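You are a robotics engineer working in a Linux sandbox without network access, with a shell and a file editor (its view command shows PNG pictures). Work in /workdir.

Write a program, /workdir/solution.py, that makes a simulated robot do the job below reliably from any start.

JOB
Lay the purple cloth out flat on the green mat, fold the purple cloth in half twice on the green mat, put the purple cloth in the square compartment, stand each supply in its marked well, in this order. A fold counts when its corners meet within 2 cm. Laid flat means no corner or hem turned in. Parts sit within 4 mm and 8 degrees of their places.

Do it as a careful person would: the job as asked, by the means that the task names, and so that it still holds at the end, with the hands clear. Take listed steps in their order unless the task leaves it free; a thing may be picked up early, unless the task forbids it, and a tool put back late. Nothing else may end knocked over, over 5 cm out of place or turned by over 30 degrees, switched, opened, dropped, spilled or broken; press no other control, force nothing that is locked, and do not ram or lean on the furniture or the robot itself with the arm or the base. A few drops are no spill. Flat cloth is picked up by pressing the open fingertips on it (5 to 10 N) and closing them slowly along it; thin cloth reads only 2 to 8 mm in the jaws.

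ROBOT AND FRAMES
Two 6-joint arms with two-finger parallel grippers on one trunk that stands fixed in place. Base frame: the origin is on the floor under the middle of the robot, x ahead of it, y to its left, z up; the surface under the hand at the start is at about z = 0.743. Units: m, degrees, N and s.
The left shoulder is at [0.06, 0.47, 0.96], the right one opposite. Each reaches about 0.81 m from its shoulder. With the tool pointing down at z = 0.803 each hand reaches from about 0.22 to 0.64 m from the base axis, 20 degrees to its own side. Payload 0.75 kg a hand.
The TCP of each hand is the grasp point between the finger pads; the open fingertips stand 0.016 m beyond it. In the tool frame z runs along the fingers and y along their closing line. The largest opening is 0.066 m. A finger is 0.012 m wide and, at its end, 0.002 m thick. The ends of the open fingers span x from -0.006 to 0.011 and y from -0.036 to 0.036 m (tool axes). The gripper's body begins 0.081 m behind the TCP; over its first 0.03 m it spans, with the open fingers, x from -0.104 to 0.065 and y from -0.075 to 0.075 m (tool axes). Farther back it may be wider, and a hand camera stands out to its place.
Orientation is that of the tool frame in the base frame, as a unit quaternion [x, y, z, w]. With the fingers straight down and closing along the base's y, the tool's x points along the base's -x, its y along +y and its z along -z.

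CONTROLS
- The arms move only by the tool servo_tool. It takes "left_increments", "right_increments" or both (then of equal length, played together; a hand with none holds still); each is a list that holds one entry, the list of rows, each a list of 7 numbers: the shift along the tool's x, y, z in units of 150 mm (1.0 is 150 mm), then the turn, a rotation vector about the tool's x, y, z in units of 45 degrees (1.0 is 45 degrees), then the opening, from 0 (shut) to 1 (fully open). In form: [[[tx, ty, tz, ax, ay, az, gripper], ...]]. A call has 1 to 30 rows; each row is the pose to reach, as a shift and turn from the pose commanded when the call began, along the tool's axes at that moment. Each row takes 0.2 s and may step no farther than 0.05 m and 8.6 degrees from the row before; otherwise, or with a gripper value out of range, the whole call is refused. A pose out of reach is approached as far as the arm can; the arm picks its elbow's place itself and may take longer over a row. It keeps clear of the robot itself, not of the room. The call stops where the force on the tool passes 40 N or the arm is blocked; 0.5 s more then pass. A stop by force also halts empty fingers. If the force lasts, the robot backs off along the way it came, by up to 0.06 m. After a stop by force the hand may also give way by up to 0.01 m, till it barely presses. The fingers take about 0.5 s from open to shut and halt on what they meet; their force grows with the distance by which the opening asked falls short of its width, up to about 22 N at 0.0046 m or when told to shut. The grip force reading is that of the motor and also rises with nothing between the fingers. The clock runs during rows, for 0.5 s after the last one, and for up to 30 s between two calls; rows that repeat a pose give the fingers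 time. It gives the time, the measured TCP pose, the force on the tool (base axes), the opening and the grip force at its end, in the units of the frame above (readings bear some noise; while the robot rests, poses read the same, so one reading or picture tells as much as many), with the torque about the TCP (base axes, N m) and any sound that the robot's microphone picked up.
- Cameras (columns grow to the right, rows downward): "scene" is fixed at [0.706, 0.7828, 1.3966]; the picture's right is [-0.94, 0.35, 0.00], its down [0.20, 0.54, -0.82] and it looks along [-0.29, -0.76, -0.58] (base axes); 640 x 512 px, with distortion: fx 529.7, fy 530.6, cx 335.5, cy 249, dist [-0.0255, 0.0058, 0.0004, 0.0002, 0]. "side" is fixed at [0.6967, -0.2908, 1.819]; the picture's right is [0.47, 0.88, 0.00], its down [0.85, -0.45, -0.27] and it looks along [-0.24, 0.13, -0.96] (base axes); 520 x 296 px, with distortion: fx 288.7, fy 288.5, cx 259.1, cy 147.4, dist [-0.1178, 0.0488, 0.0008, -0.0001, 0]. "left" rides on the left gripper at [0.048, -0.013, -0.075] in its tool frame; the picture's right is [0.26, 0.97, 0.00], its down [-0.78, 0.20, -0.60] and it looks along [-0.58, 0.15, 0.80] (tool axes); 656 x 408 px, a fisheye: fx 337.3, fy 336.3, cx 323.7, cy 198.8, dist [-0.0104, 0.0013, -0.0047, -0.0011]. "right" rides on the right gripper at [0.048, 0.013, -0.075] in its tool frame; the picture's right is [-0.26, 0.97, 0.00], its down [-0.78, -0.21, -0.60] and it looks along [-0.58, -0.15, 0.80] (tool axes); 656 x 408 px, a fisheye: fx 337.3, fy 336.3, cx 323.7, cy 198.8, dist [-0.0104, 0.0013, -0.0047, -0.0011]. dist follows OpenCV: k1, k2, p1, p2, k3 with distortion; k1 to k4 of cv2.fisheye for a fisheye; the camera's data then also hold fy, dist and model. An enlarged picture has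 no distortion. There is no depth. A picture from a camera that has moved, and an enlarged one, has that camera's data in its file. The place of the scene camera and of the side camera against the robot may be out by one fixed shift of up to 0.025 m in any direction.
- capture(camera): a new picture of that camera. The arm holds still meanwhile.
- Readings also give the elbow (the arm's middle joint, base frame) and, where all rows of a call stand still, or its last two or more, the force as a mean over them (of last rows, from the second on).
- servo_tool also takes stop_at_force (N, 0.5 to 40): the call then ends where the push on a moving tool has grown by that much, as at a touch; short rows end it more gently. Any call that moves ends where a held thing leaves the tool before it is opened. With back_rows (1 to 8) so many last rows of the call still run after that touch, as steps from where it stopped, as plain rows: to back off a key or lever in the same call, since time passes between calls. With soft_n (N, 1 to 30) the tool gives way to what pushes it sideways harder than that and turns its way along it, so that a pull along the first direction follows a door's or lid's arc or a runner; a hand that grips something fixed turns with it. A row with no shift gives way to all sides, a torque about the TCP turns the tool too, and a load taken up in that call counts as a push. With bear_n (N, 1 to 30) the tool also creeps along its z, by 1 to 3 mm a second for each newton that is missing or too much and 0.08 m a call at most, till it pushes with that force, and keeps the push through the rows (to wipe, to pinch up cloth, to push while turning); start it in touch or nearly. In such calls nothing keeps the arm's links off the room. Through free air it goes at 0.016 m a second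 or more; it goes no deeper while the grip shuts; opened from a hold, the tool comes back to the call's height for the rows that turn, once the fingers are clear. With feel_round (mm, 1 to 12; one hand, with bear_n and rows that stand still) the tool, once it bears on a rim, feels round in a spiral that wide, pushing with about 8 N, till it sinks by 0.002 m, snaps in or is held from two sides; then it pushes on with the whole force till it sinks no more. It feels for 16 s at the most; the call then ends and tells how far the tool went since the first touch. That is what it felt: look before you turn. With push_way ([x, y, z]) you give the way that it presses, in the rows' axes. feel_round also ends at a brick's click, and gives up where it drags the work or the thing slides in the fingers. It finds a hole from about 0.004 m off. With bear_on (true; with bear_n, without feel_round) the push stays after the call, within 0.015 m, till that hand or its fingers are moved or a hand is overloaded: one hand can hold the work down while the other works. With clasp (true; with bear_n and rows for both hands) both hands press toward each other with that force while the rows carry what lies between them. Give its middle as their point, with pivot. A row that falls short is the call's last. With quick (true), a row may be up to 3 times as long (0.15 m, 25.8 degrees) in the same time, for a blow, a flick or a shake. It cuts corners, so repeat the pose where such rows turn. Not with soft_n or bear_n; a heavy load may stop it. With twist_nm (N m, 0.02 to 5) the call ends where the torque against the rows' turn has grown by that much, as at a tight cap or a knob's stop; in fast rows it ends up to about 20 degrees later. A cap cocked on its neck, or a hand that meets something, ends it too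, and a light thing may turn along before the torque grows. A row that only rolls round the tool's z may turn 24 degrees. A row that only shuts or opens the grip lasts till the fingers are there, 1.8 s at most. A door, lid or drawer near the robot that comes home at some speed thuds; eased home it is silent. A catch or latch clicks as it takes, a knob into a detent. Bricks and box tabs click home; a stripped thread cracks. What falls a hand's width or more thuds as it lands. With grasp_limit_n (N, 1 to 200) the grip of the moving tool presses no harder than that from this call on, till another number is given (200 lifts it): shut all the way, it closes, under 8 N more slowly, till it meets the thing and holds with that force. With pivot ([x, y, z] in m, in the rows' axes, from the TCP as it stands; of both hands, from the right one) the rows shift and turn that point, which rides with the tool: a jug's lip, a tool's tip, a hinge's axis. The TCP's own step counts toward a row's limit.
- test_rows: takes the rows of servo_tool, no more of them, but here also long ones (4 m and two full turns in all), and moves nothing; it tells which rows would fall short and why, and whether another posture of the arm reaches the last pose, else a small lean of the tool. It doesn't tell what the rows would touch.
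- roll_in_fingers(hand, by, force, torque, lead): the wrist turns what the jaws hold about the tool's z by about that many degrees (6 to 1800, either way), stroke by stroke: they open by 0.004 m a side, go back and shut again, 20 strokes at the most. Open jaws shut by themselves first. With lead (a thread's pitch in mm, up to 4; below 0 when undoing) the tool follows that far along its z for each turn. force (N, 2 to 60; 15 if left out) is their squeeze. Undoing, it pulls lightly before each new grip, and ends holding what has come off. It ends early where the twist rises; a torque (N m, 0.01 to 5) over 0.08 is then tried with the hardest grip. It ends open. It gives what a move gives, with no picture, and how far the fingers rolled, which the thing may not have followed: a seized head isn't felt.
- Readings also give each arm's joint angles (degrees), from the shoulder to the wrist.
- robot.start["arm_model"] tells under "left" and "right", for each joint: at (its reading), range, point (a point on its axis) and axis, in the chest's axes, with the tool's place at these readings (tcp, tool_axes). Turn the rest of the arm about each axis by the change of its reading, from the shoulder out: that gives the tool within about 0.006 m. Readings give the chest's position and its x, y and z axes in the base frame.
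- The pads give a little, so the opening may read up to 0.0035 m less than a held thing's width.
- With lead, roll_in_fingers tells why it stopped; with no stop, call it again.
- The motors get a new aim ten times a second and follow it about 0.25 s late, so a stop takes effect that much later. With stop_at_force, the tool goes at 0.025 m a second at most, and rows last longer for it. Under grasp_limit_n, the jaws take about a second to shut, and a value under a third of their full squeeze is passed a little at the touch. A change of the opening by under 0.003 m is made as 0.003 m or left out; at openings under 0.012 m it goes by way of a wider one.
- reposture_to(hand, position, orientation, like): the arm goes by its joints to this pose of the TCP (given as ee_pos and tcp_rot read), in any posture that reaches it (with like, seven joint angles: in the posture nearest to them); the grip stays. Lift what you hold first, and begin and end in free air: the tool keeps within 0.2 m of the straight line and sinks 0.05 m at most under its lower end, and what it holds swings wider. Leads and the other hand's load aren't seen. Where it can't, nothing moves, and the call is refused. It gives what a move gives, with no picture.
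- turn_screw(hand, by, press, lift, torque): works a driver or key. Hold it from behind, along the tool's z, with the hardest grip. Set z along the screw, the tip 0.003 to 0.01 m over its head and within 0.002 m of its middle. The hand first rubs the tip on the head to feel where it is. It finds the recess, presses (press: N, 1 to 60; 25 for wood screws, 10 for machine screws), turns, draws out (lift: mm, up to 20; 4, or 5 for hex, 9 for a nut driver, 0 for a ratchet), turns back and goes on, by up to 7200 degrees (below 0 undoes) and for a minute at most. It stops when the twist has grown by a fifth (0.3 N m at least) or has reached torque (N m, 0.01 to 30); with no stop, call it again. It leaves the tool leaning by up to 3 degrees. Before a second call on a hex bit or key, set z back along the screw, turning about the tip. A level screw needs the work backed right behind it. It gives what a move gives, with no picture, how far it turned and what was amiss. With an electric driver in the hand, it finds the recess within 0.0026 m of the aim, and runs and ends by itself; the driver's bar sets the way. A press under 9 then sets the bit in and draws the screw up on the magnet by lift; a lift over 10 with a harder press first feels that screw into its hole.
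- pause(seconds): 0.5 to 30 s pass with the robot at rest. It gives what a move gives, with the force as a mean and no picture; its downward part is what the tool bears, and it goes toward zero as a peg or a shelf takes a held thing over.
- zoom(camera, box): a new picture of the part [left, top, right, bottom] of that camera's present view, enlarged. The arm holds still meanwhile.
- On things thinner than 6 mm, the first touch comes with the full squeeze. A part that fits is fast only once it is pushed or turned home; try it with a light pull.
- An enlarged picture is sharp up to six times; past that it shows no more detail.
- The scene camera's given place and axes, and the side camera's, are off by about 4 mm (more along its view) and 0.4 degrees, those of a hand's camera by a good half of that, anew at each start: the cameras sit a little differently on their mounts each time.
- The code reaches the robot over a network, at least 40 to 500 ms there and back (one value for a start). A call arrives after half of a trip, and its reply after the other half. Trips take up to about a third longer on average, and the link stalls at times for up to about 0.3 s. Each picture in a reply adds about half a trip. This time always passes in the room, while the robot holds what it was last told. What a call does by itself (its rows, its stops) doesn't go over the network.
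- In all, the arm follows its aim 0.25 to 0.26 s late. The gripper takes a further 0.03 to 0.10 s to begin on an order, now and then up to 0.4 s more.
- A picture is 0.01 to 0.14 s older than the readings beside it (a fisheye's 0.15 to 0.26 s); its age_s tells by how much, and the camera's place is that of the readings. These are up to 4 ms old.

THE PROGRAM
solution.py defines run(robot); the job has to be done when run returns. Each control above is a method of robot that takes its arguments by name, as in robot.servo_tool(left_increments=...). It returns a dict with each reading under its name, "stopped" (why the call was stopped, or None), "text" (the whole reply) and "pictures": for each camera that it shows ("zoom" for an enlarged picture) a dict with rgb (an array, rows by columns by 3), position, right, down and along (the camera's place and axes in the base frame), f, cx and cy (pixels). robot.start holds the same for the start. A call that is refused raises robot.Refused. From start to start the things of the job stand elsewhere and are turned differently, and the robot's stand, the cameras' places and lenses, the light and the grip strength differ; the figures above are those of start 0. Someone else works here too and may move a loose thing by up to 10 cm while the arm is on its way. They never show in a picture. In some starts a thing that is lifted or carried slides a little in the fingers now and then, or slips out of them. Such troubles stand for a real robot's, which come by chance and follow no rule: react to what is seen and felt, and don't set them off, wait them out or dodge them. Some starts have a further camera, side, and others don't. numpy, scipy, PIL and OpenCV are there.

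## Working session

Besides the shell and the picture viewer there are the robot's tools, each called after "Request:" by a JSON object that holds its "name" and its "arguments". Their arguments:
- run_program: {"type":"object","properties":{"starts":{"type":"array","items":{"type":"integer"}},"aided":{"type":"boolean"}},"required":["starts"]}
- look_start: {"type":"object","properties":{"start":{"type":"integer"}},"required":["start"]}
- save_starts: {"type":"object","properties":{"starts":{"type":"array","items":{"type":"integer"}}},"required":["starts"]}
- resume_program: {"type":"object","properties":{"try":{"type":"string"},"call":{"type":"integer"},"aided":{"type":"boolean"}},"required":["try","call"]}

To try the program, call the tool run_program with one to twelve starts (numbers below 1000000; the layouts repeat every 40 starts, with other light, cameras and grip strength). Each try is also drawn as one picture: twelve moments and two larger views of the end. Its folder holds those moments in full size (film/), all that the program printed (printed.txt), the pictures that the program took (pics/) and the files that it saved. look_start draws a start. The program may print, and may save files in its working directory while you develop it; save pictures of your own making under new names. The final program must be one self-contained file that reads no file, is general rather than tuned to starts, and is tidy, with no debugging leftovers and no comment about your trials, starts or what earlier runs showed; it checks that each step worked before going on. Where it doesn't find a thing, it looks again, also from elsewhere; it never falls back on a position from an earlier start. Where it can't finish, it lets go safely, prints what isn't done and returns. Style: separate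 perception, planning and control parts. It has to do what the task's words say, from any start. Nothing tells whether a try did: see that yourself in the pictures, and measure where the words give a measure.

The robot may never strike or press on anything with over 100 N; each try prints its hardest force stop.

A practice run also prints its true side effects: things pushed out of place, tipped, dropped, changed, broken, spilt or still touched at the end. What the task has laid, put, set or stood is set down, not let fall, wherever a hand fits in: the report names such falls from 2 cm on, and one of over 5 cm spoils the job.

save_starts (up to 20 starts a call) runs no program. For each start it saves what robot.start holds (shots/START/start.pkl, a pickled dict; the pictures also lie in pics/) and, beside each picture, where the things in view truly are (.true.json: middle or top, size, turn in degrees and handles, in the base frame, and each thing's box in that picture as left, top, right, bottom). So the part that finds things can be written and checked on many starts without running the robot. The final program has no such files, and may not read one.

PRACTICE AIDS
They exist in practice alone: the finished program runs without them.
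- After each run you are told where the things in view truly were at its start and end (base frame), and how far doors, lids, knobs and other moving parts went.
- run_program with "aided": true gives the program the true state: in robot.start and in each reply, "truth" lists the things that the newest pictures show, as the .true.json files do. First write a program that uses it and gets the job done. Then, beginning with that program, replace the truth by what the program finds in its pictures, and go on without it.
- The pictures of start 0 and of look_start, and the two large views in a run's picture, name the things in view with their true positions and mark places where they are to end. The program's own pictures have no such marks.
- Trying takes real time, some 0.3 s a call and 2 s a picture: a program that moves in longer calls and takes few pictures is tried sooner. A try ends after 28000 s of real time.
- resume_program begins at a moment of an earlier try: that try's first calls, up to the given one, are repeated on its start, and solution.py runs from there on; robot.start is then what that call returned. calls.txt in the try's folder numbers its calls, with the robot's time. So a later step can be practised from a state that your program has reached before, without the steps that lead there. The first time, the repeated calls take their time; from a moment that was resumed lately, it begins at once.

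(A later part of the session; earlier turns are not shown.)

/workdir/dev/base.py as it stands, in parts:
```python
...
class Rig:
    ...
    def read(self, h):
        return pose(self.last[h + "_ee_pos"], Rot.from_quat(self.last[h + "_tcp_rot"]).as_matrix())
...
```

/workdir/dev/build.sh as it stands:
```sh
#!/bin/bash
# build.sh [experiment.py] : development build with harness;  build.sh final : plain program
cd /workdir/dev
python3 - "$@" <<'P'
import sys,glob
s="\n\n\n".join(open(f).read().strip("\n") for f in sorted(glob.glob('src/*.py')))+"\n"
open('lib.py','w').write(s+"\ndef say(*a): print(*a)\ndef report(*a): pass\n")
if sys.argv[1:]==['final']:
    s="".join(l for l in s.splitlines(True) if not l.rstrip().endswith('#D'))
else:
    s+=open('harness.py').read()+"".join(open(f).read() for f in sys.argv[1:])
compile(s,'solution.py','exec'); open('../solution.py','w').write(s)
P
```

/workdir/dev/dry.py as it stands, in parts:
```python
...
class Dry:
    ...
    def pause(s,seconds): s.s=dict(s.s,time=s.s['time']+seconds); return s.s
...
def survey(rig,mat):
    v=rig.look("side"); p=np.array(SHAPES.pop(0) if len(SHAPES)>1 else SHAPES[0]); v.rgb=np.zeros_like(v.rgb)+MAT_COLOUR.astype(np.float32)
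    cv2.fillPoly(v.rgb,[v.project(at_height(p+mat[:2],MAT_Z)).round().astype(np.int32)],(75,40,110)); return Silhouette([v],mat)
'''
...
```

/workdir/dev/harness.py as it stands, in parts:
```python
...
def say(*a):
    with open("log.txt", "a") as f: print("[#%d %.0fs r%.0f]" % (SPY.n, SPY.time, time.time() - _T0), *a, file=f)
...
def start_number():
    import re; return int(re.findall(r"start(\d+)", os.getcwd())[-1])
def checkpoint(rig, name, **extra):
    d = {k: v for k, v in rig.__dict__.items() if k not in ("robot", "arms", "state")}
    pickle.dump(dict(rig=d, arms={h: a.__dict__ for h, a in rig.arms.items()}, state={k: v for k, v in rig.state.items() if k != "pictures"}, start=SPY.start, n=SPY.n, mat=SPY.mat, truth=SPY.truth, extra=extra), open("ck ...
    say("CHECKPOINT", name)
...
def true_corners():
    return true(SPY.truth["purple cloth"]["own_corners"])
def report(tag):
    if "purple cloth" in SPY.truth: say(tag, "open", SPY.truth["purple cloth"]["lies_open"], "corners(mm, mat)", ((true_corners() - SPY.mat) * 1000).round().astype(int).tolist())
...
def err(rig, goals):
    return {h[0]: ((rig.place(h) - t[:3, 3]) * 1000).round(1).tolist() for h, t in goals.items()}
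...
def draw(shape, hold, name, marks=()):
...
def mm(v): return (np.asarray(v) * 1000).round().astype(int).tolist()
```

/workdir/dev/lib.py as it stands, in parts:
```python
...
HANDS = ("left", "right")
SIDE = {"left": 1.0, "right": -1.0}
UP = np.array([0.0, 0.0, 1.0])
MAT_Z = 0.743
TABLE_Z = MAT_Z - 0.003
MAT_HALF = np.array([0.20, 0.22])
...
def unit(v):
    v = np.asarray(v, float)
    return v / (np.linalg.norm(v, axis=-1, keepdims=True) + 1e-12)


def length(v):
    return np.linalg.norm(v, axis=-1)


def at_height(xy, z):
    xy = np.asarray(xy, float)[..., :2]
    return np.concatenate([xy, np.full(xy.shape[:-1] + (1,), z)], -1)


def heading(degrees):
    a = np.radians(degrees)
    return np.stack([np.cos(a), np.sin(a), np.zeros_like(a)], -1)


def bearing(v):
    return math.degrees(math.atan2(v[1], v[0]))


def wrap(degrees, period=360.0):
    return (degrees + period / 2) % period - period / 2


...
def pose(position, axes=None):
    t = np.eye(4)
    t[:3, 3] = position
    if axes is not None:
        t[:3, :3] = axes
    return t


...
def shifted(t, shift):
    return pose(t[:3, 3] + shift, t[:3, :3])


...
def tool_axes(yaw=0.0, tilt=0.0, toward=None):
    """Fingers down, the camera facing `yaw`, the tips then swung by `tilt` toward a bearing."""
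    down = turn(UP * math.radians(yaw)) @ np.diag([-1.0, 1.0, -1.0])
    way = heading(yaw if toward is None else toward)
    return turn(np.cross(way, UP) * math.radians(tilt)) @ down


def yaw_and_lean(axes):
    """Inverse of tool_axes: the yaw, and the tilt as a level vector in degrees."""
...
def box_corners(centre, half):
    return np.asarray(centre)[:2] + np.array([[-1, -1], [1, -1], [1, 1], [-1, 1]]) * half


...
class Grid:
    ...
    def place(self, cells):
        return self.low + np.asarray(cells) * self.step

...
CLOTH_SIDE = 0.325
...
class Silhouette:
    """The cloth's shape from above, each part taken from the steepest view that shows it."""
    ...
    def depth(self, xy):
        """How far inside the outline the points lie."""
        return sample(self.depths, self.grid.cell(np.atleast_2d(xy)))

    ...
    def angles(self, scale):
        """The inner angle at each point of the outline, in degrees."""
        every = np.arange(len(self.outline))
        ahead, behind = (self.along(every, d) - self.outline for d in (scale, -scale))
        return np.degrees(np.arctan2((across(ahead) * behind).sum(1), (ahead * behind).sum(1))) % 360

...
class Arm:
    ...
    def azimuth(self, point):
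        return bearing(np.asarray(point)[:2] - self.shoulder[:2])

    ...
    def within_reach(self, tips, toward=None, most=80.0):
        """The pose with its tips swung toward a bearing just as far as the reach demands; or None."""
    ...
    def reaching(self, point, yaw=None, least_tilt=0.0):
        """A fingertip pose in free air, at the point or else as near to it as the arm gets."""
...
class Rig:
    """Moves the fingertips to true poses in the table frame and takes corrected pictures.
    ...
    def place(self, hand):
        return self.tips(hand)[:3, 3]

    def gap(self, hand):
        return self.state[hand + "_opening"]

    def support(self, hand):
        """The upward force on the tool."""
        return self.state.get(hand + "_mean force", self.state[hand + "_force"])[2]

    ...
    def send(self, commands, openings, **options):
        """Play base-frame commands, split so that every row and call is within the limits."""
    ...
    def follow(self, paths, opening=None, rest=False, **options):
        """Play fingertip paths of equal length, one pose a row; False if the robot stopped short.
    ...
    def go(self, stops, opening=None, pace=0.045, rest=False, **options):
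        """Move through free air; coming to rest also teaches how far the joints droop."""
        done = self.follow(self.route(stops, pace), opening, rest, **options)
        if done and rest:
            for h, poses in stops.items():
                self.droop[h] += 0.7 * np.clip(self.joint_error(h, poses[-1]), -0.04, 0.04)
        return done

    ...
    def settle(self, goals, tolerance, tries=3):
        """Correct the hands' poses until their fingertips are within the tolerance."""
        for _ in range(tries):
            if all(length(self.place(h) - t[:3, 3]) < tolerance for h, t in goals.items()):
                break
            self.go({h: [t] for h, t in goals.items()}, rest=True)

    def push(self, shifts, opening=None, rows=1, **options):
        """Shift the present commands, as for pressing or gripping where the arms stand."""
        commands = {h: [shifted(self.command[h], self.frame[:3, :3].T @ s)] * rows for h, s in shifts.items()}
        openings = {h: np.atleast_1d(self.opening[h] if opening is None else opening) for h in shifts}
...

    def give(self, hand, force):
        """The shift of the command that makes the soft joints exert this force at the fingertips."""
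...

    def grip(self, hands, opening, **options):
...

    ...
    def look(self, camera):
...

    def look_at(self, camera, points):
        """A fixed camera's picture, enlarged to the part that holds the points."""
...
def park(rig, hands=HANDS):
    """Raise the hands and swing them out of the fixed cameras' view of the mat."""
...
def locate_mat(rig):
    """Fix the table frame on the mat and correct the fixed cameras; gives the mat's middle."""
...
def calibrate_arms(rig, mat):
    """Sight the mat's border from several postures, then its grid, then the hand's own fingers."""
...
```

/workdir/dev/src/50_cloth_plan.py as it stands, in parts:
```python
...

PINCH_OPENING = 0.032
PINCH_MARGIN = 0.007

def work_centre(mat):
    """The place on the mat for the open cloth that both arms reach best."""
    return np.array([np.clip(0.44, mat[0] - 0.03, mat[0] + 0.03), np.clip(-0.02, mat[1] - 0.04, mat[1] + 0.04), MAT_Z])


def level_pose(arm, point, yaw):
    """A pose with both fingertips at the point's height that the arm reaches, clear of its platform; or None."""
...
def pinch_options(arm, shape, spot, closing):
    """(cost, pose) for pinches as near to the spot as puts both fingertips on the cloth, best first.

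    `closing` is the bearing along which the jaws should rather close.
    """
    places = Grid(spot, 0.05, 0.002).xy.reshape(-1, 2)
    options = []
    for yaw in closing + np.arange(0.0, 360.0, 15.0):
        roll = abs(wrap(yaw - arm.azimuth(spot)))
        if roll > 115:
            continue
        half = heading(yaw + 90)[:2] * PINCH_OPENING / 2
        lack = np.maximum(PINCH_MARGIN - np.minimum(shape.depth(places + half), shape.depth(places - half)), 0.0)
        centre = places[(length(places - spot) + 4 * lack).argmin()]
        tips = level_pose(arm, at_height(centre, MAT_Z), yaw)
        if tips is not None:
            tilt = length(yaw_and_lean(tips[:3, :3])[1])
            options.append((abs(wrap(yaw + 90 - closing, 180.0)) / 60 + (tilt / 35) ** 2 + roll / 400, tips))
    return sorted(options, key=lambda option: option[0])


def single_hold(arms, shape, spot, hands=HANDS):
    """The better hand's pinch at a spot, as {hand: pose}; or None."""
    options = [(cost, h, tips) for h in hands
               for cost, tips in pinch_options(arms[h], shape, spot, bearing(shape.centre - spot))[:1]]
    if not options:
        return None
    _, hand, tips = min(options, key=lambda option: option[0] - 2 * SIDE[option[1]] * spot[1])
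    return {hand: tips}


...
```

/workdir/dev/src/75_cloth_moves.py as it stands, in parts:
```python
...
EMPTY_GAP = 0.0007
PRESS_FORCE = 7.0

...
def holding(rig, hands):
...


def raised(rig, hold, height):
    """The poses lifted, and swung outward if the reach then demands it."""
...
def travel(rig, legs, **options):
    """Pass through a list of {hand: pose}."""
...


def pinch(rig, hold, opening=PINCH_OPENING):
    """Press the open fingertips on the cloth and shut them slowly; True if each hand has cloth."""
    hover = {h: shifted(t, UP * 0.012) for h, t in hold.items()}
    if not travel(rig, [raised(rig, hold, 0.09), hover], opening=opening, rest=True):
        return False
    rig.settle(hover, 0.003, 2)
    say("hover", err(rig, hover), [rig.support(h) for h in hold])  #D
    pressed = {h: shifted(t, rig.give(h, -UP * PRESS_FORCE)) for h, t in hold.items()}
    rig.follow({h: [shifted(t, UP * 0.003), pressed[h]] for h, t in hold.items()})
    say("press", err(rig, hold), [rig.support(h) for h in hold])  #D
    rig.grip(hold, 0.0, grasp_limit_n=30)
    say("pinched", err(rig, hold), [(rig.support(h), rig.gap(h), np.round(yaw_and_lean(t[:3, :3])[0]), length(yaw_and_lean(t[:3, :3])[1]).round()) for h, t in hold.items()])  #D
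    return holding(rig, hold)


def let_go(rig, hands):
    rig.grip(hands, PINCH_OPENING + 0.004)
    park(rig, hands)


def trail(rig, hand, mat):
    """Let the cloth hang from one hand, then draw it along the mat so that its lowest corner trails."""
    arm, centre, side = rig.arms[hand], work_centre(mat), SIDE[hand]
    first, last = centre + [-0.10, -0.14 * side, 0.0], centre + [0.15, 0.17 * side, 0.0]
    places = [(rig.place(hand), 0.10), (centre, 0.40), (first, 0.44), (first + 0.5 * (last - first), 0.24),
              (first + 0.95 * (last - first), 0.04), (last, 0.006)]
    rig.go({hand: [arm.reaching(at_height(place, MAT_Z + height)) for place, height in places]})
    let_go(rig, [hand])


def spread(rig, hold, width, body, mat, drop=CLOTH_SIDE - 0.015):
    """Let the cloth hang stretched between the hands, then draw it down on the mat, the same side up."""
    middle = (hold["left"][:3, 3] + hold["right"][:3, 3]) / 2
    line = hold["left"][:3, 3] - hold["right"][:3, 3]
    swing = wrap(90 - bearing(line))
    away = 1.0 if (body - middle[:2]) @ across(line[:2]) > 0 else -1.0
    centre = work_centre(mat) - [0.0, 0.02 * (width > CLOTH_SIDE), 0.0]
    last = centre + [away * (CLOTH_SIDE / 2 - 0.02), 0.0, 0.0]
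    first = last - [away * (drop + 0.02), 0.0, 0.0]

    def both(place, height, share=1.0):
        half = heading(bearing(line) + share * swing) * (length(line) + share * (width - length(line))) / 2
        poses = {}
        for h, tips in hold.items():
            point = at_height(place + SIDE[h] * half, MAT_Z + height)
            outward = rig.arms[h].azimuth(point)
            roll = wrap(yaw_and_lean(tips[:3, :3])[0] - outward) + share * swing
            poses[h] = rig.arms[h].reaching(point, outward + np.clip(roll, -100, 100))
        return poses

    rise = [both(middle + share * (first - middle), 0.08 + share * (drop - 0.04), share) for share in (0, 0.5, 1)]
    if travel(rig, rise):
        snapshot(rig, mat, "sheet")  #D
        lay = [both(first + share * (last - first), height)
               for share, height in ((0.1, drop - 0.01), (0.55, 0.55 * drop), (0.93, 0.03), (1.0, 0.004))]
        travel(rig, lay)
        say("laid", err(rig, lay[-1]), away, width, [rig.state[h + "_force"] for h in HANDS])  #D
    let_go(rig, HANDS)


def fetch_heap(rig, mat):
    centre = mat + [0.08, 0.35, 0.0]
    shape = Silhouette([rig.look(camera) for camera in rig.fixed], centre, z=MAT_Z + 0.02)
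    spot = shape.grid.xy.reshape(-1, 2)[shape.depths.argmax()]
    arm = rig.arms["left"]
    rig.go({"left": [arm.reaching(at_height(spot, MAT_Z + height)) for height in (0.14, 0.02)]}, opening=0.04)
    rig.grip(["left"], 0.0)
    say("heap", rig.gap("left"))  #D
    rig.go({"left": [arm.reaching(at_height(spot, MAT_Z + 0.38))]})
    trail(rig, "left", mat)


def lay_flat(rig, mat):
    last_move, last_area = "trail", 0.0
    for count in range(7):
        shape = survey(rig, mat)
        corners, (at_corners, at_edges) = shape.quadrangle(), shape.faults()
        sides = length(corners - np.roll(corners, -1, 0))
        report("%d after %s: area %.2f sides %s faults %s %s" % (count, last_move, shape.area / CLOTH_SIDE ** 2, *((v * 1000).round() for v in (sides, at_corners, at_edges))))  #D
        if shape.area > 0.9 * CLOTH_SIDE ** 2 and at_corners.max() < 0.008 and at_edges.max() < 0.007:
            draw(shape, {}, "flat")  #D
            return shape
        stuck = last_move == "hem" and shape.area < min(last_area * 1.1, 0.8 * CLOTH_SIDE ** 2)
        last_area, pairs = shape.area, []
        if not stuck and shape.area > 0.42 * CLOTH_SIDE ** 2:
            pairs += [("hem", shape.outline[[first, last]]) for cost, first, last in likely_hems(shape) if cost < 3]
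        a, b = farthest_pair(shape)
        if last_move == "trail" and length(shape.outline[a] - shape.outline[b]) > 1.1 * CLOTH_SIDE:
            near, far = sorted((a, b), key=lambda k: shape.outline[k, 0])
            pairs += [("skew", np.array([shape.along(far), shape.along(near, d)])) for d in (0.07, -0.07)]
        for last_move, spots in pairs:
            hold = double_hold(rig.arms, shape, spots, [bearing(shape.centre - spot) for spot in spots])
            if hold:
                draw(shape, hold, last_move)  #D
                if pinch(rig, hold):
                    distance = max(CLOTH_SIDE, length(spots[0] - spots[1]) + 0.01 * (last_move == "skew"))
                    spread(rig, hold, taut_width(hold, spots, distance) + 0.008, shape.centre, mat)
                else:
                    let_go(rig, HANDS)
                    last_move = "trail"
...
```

View /workdir/pics/m.png

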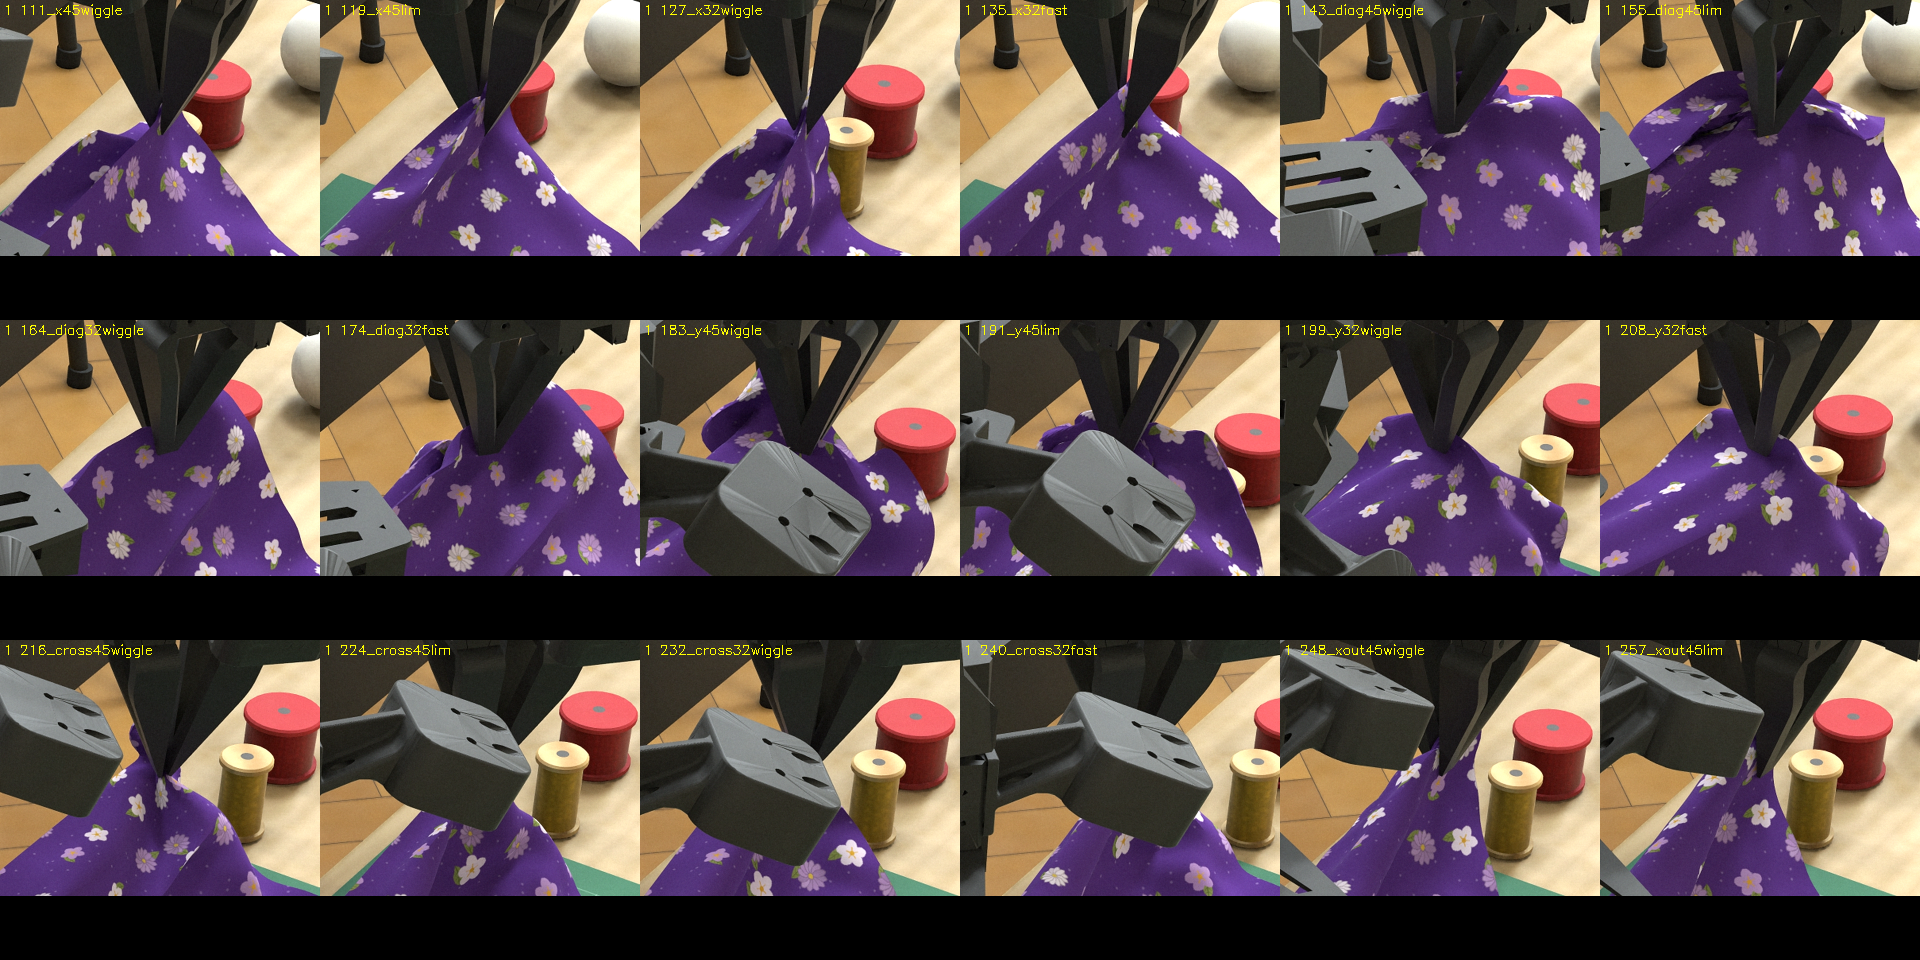

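```bash
cd /workdir/dev; python3 - <<'E'
s=open('src/75_cloth_moves.py').read()
a=s.index('def pinch('); b=s.index('def let_go(')
s=s[:a]+'''def press(rig, hold, opening, force=PRESS_FORCE):
    """Set the fingertips down at the poses and press them on the table."""
    hover = {h: shifted(t, UP * 0.014) for h, t in hold.items()}
    if not travel(rig, [raised(rig, hold, 0.08), hover], opening=opening, rest=True):
        return False
    rig.settle(hover, 0.004, 1)
    if not rig.follow({h: [shifted(t, UP * 0.004), shifted(t, rig.give(h, -UP * force / 2))] for h, t in hold.items()}):
        return False
    say("press", err(rig, hold), [rig.support(h) for h in hold])  #D
    lack = {h: force - rig.support(h) for h in hold if abs(force - rig.support(h)) > 2.5}
    return not lack or rig.push({h: rig.give(h, -UP * 0.7 * np.clip(f, -6, 8)) for h, f in lack.items()})


def pinch(rig, hold, opening=PINCH_OPENING, body=None):
    """Press the open fingertips on the cloth, shut them slowly and lift a little; True if each hand has cloth.

    The finger on the side of the cloth's `body` stays where it is, so that the cloth is not dragged.
    """
    if not press(rig, hold, opening):
        return False
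    say("  force", [rig.support(h) for h in hold])  #D
    shares, commands = np.array([0.15, 0.3, 0.45, 0.6, 0.75, 0.9, 1.0, 1.0, 1.0, 1.0, 1.0]), {}
    for h, tips in hold.items():
        inward = 0.0 if body is None else np.clip(2 * unit(body - tips[:2, 3]) @ tips[:2, 1], -1, 1)
        slide = rig.frame[:3, :3].T @ tips[:3, 1] * inward * opening / 2
        ease = rig.give(h, UP * PRESS_FORCE) * np.array([0, 0, 0, 0, 0, 0, 0, 0.15, 0.3, 0.5, 0.7])[:, None]
        commands[h] = [shifted(rig.command[h], s * slide + e + UP * 0.0006 * (k % 2))
                       for k, (s, e) in enumerate(zip(shares, ease))]
        commands[h] += [shifted(commands[h][-1], UP * z) for z in (0.008, 0.018, 0.03)]
    rig.send(commands, {h: opening * (1 - shares) for h in hold})
    say("pinched", [(rig.gap(h), round(yaw_and_lean(t[:3, :3])[0]), round(length(yaw_and_lean(t[:3, :3])[1]))) for h, t in hold.items()])  #D
    return holding(rig, hold)


'''+s[b:]
s=s.replace("PRESS_FORCE = 7.0","PRESS_FORCE = 10.0")
s=s.replace("def spread(rig, hold, width, body, mat, drop=CLOTH_SIDE - 0.015):","def spread(rig, hold, width, body, mat, drop=CLOTH_SIDE - 0.03, release='low'):")
a=s.index('    if travel(rig, rise):'); b=s.index('def fetch_heap')
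s=s[:a]+'''    if travel(rig, rise):
        report("sheet %s" % [rig.gap(h) for h in HANDS])  #D
        lay = [both(first + share * (last - first), height)
               for share, height in ((0.1, drop), (0.55, 0.55 * drop), (0.9, 0.04), (1.0, 0.004))]
        end = lay[-1]
        out = {h: np.array([away, 0.3 * SIDE[h], 0.0]) for h in HANDS}
        if release == "high":
            end = lay[-1] = both(last, 0.028)
        if release == "tilt":
            for k, share in ((1, 0.5), (2, 1), (3, 1)):
                lay[k] = {h: pose(t[:3, 3] + UP * 0.01 * (k == 3), tool_axes(yaw_and_lean(t[:3, :3])[0], 35 * share, -25 * SIDE[h])) for h, t in lay[k].items()}
            end = lay[-1]
        travel(rig, lay)
        say("laid", err(rig, end), away, round(width, 3), [rig.state[h + "_force"] for h in HANDS])  #D
        if release == "low":
            rig.grip(HANDS, 0.05)
        elif release == "iron":
            rig.follow({h: [shifted(t, -UP * 0.005 + t[:3, 1] * np.clip(2 * t[:3, 1] @ (out[h] + [0, 0.7 * SIDE[h], 0]), -1, 1) * w / 2) for w in (0, 0, 0.015, 0.03, 0.045, 0.06, 0.06)] for h, t in end.items()}, [0, 0, 0.015, 0.03, 0.045, 0.06])
        else:
            rig.follow({h: [shifted(t, out[h] * d + UP * d * 0.25) for d in (0.001, 0.003, 0.008, 0.02, 0.04)] for h, t in end.items()}, 0.02 if release == "tilt" else 0.04)
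    else:
        rig.grip(HANDS, 0.05)
    park(rig)


'''+s[b:]
s=s.replace("(CLOTH_SIDE / 2 - 0.02), 0.0, 0.0]","(CLOTH_SIDE / 2 - 0.035), 0.0, 0.0]").replace("away * (drop + 0.02)","away * (drop + 0.04)").replace("share * (drop - 0.04), share","share * (drop - 0.03), share")
a=s.index('    spot = shape.grid.xy'); b=s.index('def lay_flat')
s=s[:a]+'''    tips = shape.tips()
    spot = shape.outline[max(tips, key=lambda k: length(shape.outline[k] - shape.centre) - shape.angles(0.02)[k] / 2000 - 0.3 * (shape.outline[k, 1] - shape.centre[1]))]
    hold = single_hold(rig.arms, shape, spot, ["left"])
    hold = {h: shifted(t, UP * (TABLE_Z - MAT_Z)) for h, t in hold.items()}
    draw(shape, hold, "heap")  #D
    if pinch(rig, hold):
        rig.go({"left": [rig.arms["left"].reaching(at_height(shape.centre + [0.02, -0.05], MAT_Z + 0.42))]})
        trail(rig, "left", mat)
        return True
    let_go(rig, hold)


'''+s[b:]
s=s.replace("[rig.look(camera) for camera in rig.fixed], centre, z=MAT_Z + 0.02)","[rig.look_at(camera, at_height(box_corners(centre, 0.22), MAT_Z)) for camera in rig.fixed], centre, z=MAT_Z)")
s=s.replace("(rig.place(hand), 0.10)","(rig.place(hand), max(rig.place(hand)[2] - MAT_Z, 0.10))").replace("(centre, 0.40), (first, 0.44)","(centre, 0.44), (first, 0.46)").replace("(last - first), 0.24)","(last - first), 0.25)")
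s=s.replace("if shape.area > 0.9 * CLOTH_SIDE ** 2 and at_corners.max() < 0.008 and at_edges.max() < 0.007:","if shape.area > 0.85 * CLOTH_SIDE ** 2:")
s=s.replace("[bearing(shape.centre - spot) for spot in spots])","[bearing(spots[0] - spots[1]) + 90 for spot in spots])")
s=s.replace("1.1 * CLOTH_SIDE:","1.05 * CLOTH_SIDE:").replace("if not stuck and shape.area > 0.42","if not stuck and shape.area > 0.46")
open('src/75_cloth_moves.py','w').write(s)
s=open('src/50_cloth_plan.py').read()
s=s.replace("PINCH_OPENING = 0.032","PINCH_OPENING = 0.042").replace("PINCH_MARGIN = 0.007","PINCH_MARGIN = 0.004").replace("bearing(shape.centre - spot))[:1]","bearing(shape.centre - spot) + 90)[:1]")
s=s.replace("centre = places[(length(places - spot) + 4 * lack).argmin()]","centre = places[(length(places - spot) ** 2 / 0.04 + 3 * lack + 6 * shallow).argmin()]").replace("    options = []\n    for yaw","    shallow = np.maximum(0.014 - shape.depth(places), 0.0)\n    options = []\n    for yaw")
s=s.replace("np.clip(-0.02, mat[1] - 0.04, mat[1] + 0.04)","np.clip(0.0, mat[1] - 0.015, mat[1] + 0.015)").replace("mat[0] - 0.03, mat[0] + 0.03","mat[0] - 0.02, mat[0] + 0.02")
open('src/50_cloth_plan.py','w').write(s)
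E
cat > e4.py <<'E'
def corner_frame(h, near=True):
    cs = true_corners(); k = int((cs[:, 1] * SIDE[h] + (-1 if near else 1) * cs[:, 0]).argmax())
    a, b = (unit((cs[j % 4] - cs[k]) * [1, 1, 0]) for j in (k + 1, k - 1))
    if abs(a[0]) < abs(b[0]): a, b = b, a
    return k, at_height(cs[k], MAT_Z), a, b
def corner_hold(rig, kind, opening, near):
    hold, ks, inner = {}, {}, {}
    for h in HANDS:
        ks[h], c, ex, ey = corner_frame(h, near); d = unit(ex + ey)
        p, w = {"diag": (c + d * (0.008 + opening / 2), d), "x": (c + ex * (0.004 + opening / 2) + ey * 0.016, ex), "y": (c + ey * (0.004 + opening / 2) + ex * 0.014, ey),
                "cross": (c + d * (opening / 2 + 0.006), unit(ey - ex)), "xout": (c + ex * (-0.008 + opening / 2) + ey * 0.016, ex), "dout": (c + d * (-0.005 + opening / 2), d)}[kind]
        az = rig.arms[h].azimuth(p); roll = wrap(bearing(w) + 90 - az, 180)
        for share in (1, 0.8, 0.6, 0.4, 0.2, 0):
            hold[h] = level_pose(rig.arms[h], p, az + roll * share)
            if hold[h] is not None: break
        else: return None, None, None
        inner[h] = np.array([(p - c) @ e + abs(hold[h][:3, 1] @ e) * opening / 2 for e in (ex, ey)])
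    return hold, ks, inner
def picture(rig, mat, name):
    draw(Silhouette([rig.look_at("side", at_height(box_corners(mat, MAT_HALF), MAT_Z))], mat), {}, name)
def experiment(robot):
    rig = Rig(robot); park(rig); mat = SPY.mat = locate_mat(rig); calibrate_arms(rig, mat)
    fetch_heap(rig, mat) or fetch_heap(rig, mat)
    if lay_flat(rig, mat) is None: return
    n = start_number(); S = CLOTH_SIDE
    KINDS = [("x", 0.03), ("x", 0.042), ("xout", 0.036), ("cross", 0.036), ("diag", 0.036), ("dout", 0.042), ("y", 0.032)]
    for cycle in range(9):
        if time.time() - _T0 > 1500: break
        kind, opening = KINDS[(n + cycle) % 7]; release = ["low", "high", "iron", "tilt"][(n // 2 + cycle) % 4]
        if release == "tilt" and mat[0] < 0.40: release = "high"
        hold, ks, inner = corner_hold(rig, kind, opening, True); body = true_corners().mean(0)[:2]
        if hold is None: break
        ok = pinch(rig, hold, opening, body); got = [(rig.gap(h), mm(true_corners()[ks[h]] - rig.place(h))) for h in HANDS]
        if not ok:
            say("RES pinchfail near", kind, opening, got); let_go(rig, HANDS); continue
        spread(rig, hold, S - inner["left"][1] - inner["right"][1] + 0.006, body, mat, release=release)
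        name = "S_%s%d_%s" % (kind, opening * 1000, release); picture(rig, mat, name); cs = true_corners()
        say("RES", name, got, "short", [mm(S * 2 ** 0.5 - length(cs[ks[h]] - cs[ks[h] - 2])) for h in HANDS], SPY.truth["purple cloth"]["lies_open"])
        checkpoint(rig, "flat%d" % cycle)
        if SPY.truth["purple cloth"]["lies_open"] < 0.8:
            if lay_flat(rig, mat) is None: return
        kind, opening = KINDS[(2 * n + cycle + 3) % 7]; tilt, height = [(0, 0.012), (35, 0.014), (35, 0.03)][(n + cycle) % 3]
        hold, ks, inner = corner_hold(rig, kind, opening, False); body = true_corners().mean(0)[:2]; c0 = true_corners()
        if hold is None: continue
        way = unit(corner_frame("left", False)[2] + corner_frame("right", False)[2])
        ok = pinch(rig, hold, opening, body); got = [(rig.gap(h), mm(true_corners()[ks[h]] - rig.place(h))) for h in HANDS]
        if not ok:
            say("RES pinchfail far", kind, opening, got); let_go(rig, HANDS); continue
        legs = []; span = S - 0.075
        for share, z in ((0.1, 0.045), (0.35, 0.09), (0.65, 0.09), (0.92, 0.04), (1, height)):
            legs.append({})
            for h, t in hold.items():
                a = rig.place(h); b = a + way * ((c0[ks[h]] - a) @ way + span - inner[h][0]); yaw, lean = yaw_and_lean(t[:3, :3])
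                lean = lean + min(share * 1.2, 1) * (heading(-20 * SIDE[h]) * tilt - lean)
                legs[-1][h] = rig.arms[h].within_reach(pose(at_height(a + share * (b - a), MAT_Z + z), tool_axes(yaw, length(lean), bearing(lean))))
        travel(rig, legs, pace=0.03); end = legs[-1]
        rig.follow({h: [shifted(t, way * d + UP * d * 0.25) for d in (0.001, 0.003, 0.008, 0.02, 0.04)] for h, t in end.items()}, 0.022 if tilt else 0.03)
        park(rig); name = "F_%s%d_t%d_z%d" % (kind, opening * 1000, tilt, height * 1000); picture(rig, mat, name)
        say("RES", name, got, "miss", [mm(true_corners()[ks[h]] - c0[ks[h]] - way * span) for h in HANDS], "moved", [mm(true_corners()[ks[h] - 2] - c0[ks[h] - 2])[:2] for h in HANDS])
E
./build.sh e4.py; python3 - <<'E'
s=open('dry.py').read()
s=s.replace("return Silhouette([v],mat)","SPY.robot.start['truth'][:]=[dict(t,own_corners=at_height(p[[0,1,2,-1]]+SPY.truth['green mat']['top'][:2],MAT_Z),lies_open=1) if t['name']=='purple cloth' else t for t in SPY.robot.start['truth']]; rig.pause(); return Silhouette([v],mat)")
open('dry.py','w').write(s)
E
for n in 0 1 5; do python3 dry.py $n 400 | grep -E "RES|OVER|Error|File|END" | cut -c1-100 | tail -4; done
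```

```text
[#117 254s r3] RES S_y32_iron [(0.002, [-9, 34, -19]), (0.002, [-9, -31, -20])] short [35, 69] 1
[#126 276s r3] RES S_x30_tilt [(0.002, [-29, 17, -19]), (0.002, [-29, -11, -20])] short [35, 69] 1
[#135 297s r4] RES S_x42_low [(0.002, [-41, 19, -19]), (0.002, [-41, -11, -20])] short [35, 69] 1
[#135 297s r4] END
[#182 407s r5] RES F_dout42_t35_z30 [(0.002, [32, 21, -19]), (0.002, [30, -24, -21])] miss [[249, -2
[#191 429s r5] RES S_xout36_low [(0.002, [-24, 15, -20]), (0.002, [-24, -11, -22])] short [35, 69] 1
[#199 446s r5] RES F_y32_t0_z12 [(0.002, [22, 30, -14]), (0.002, [17, -34, -22])] miss [[249, -21, 0
[#199 446s r5] END
[#97 209s r3] RES F_x42_t35_z14 [(0.002, [47, 5, -23]), (0.002, [51, -13, -19])] miss [[249, -21, 0]
[#106 230s r3] RES S_x42_high [(0.002, [-37, 10, -20]), (0.002, [-43, -9, -23])] short [35, 69] 1
[#114 248s r3] RES F_xout36_t35_z30 [(0.002, [30, 7, -20]), (0.002, [33, -13, -19])] miss [[249, -21
[#114 248s r3] END
```

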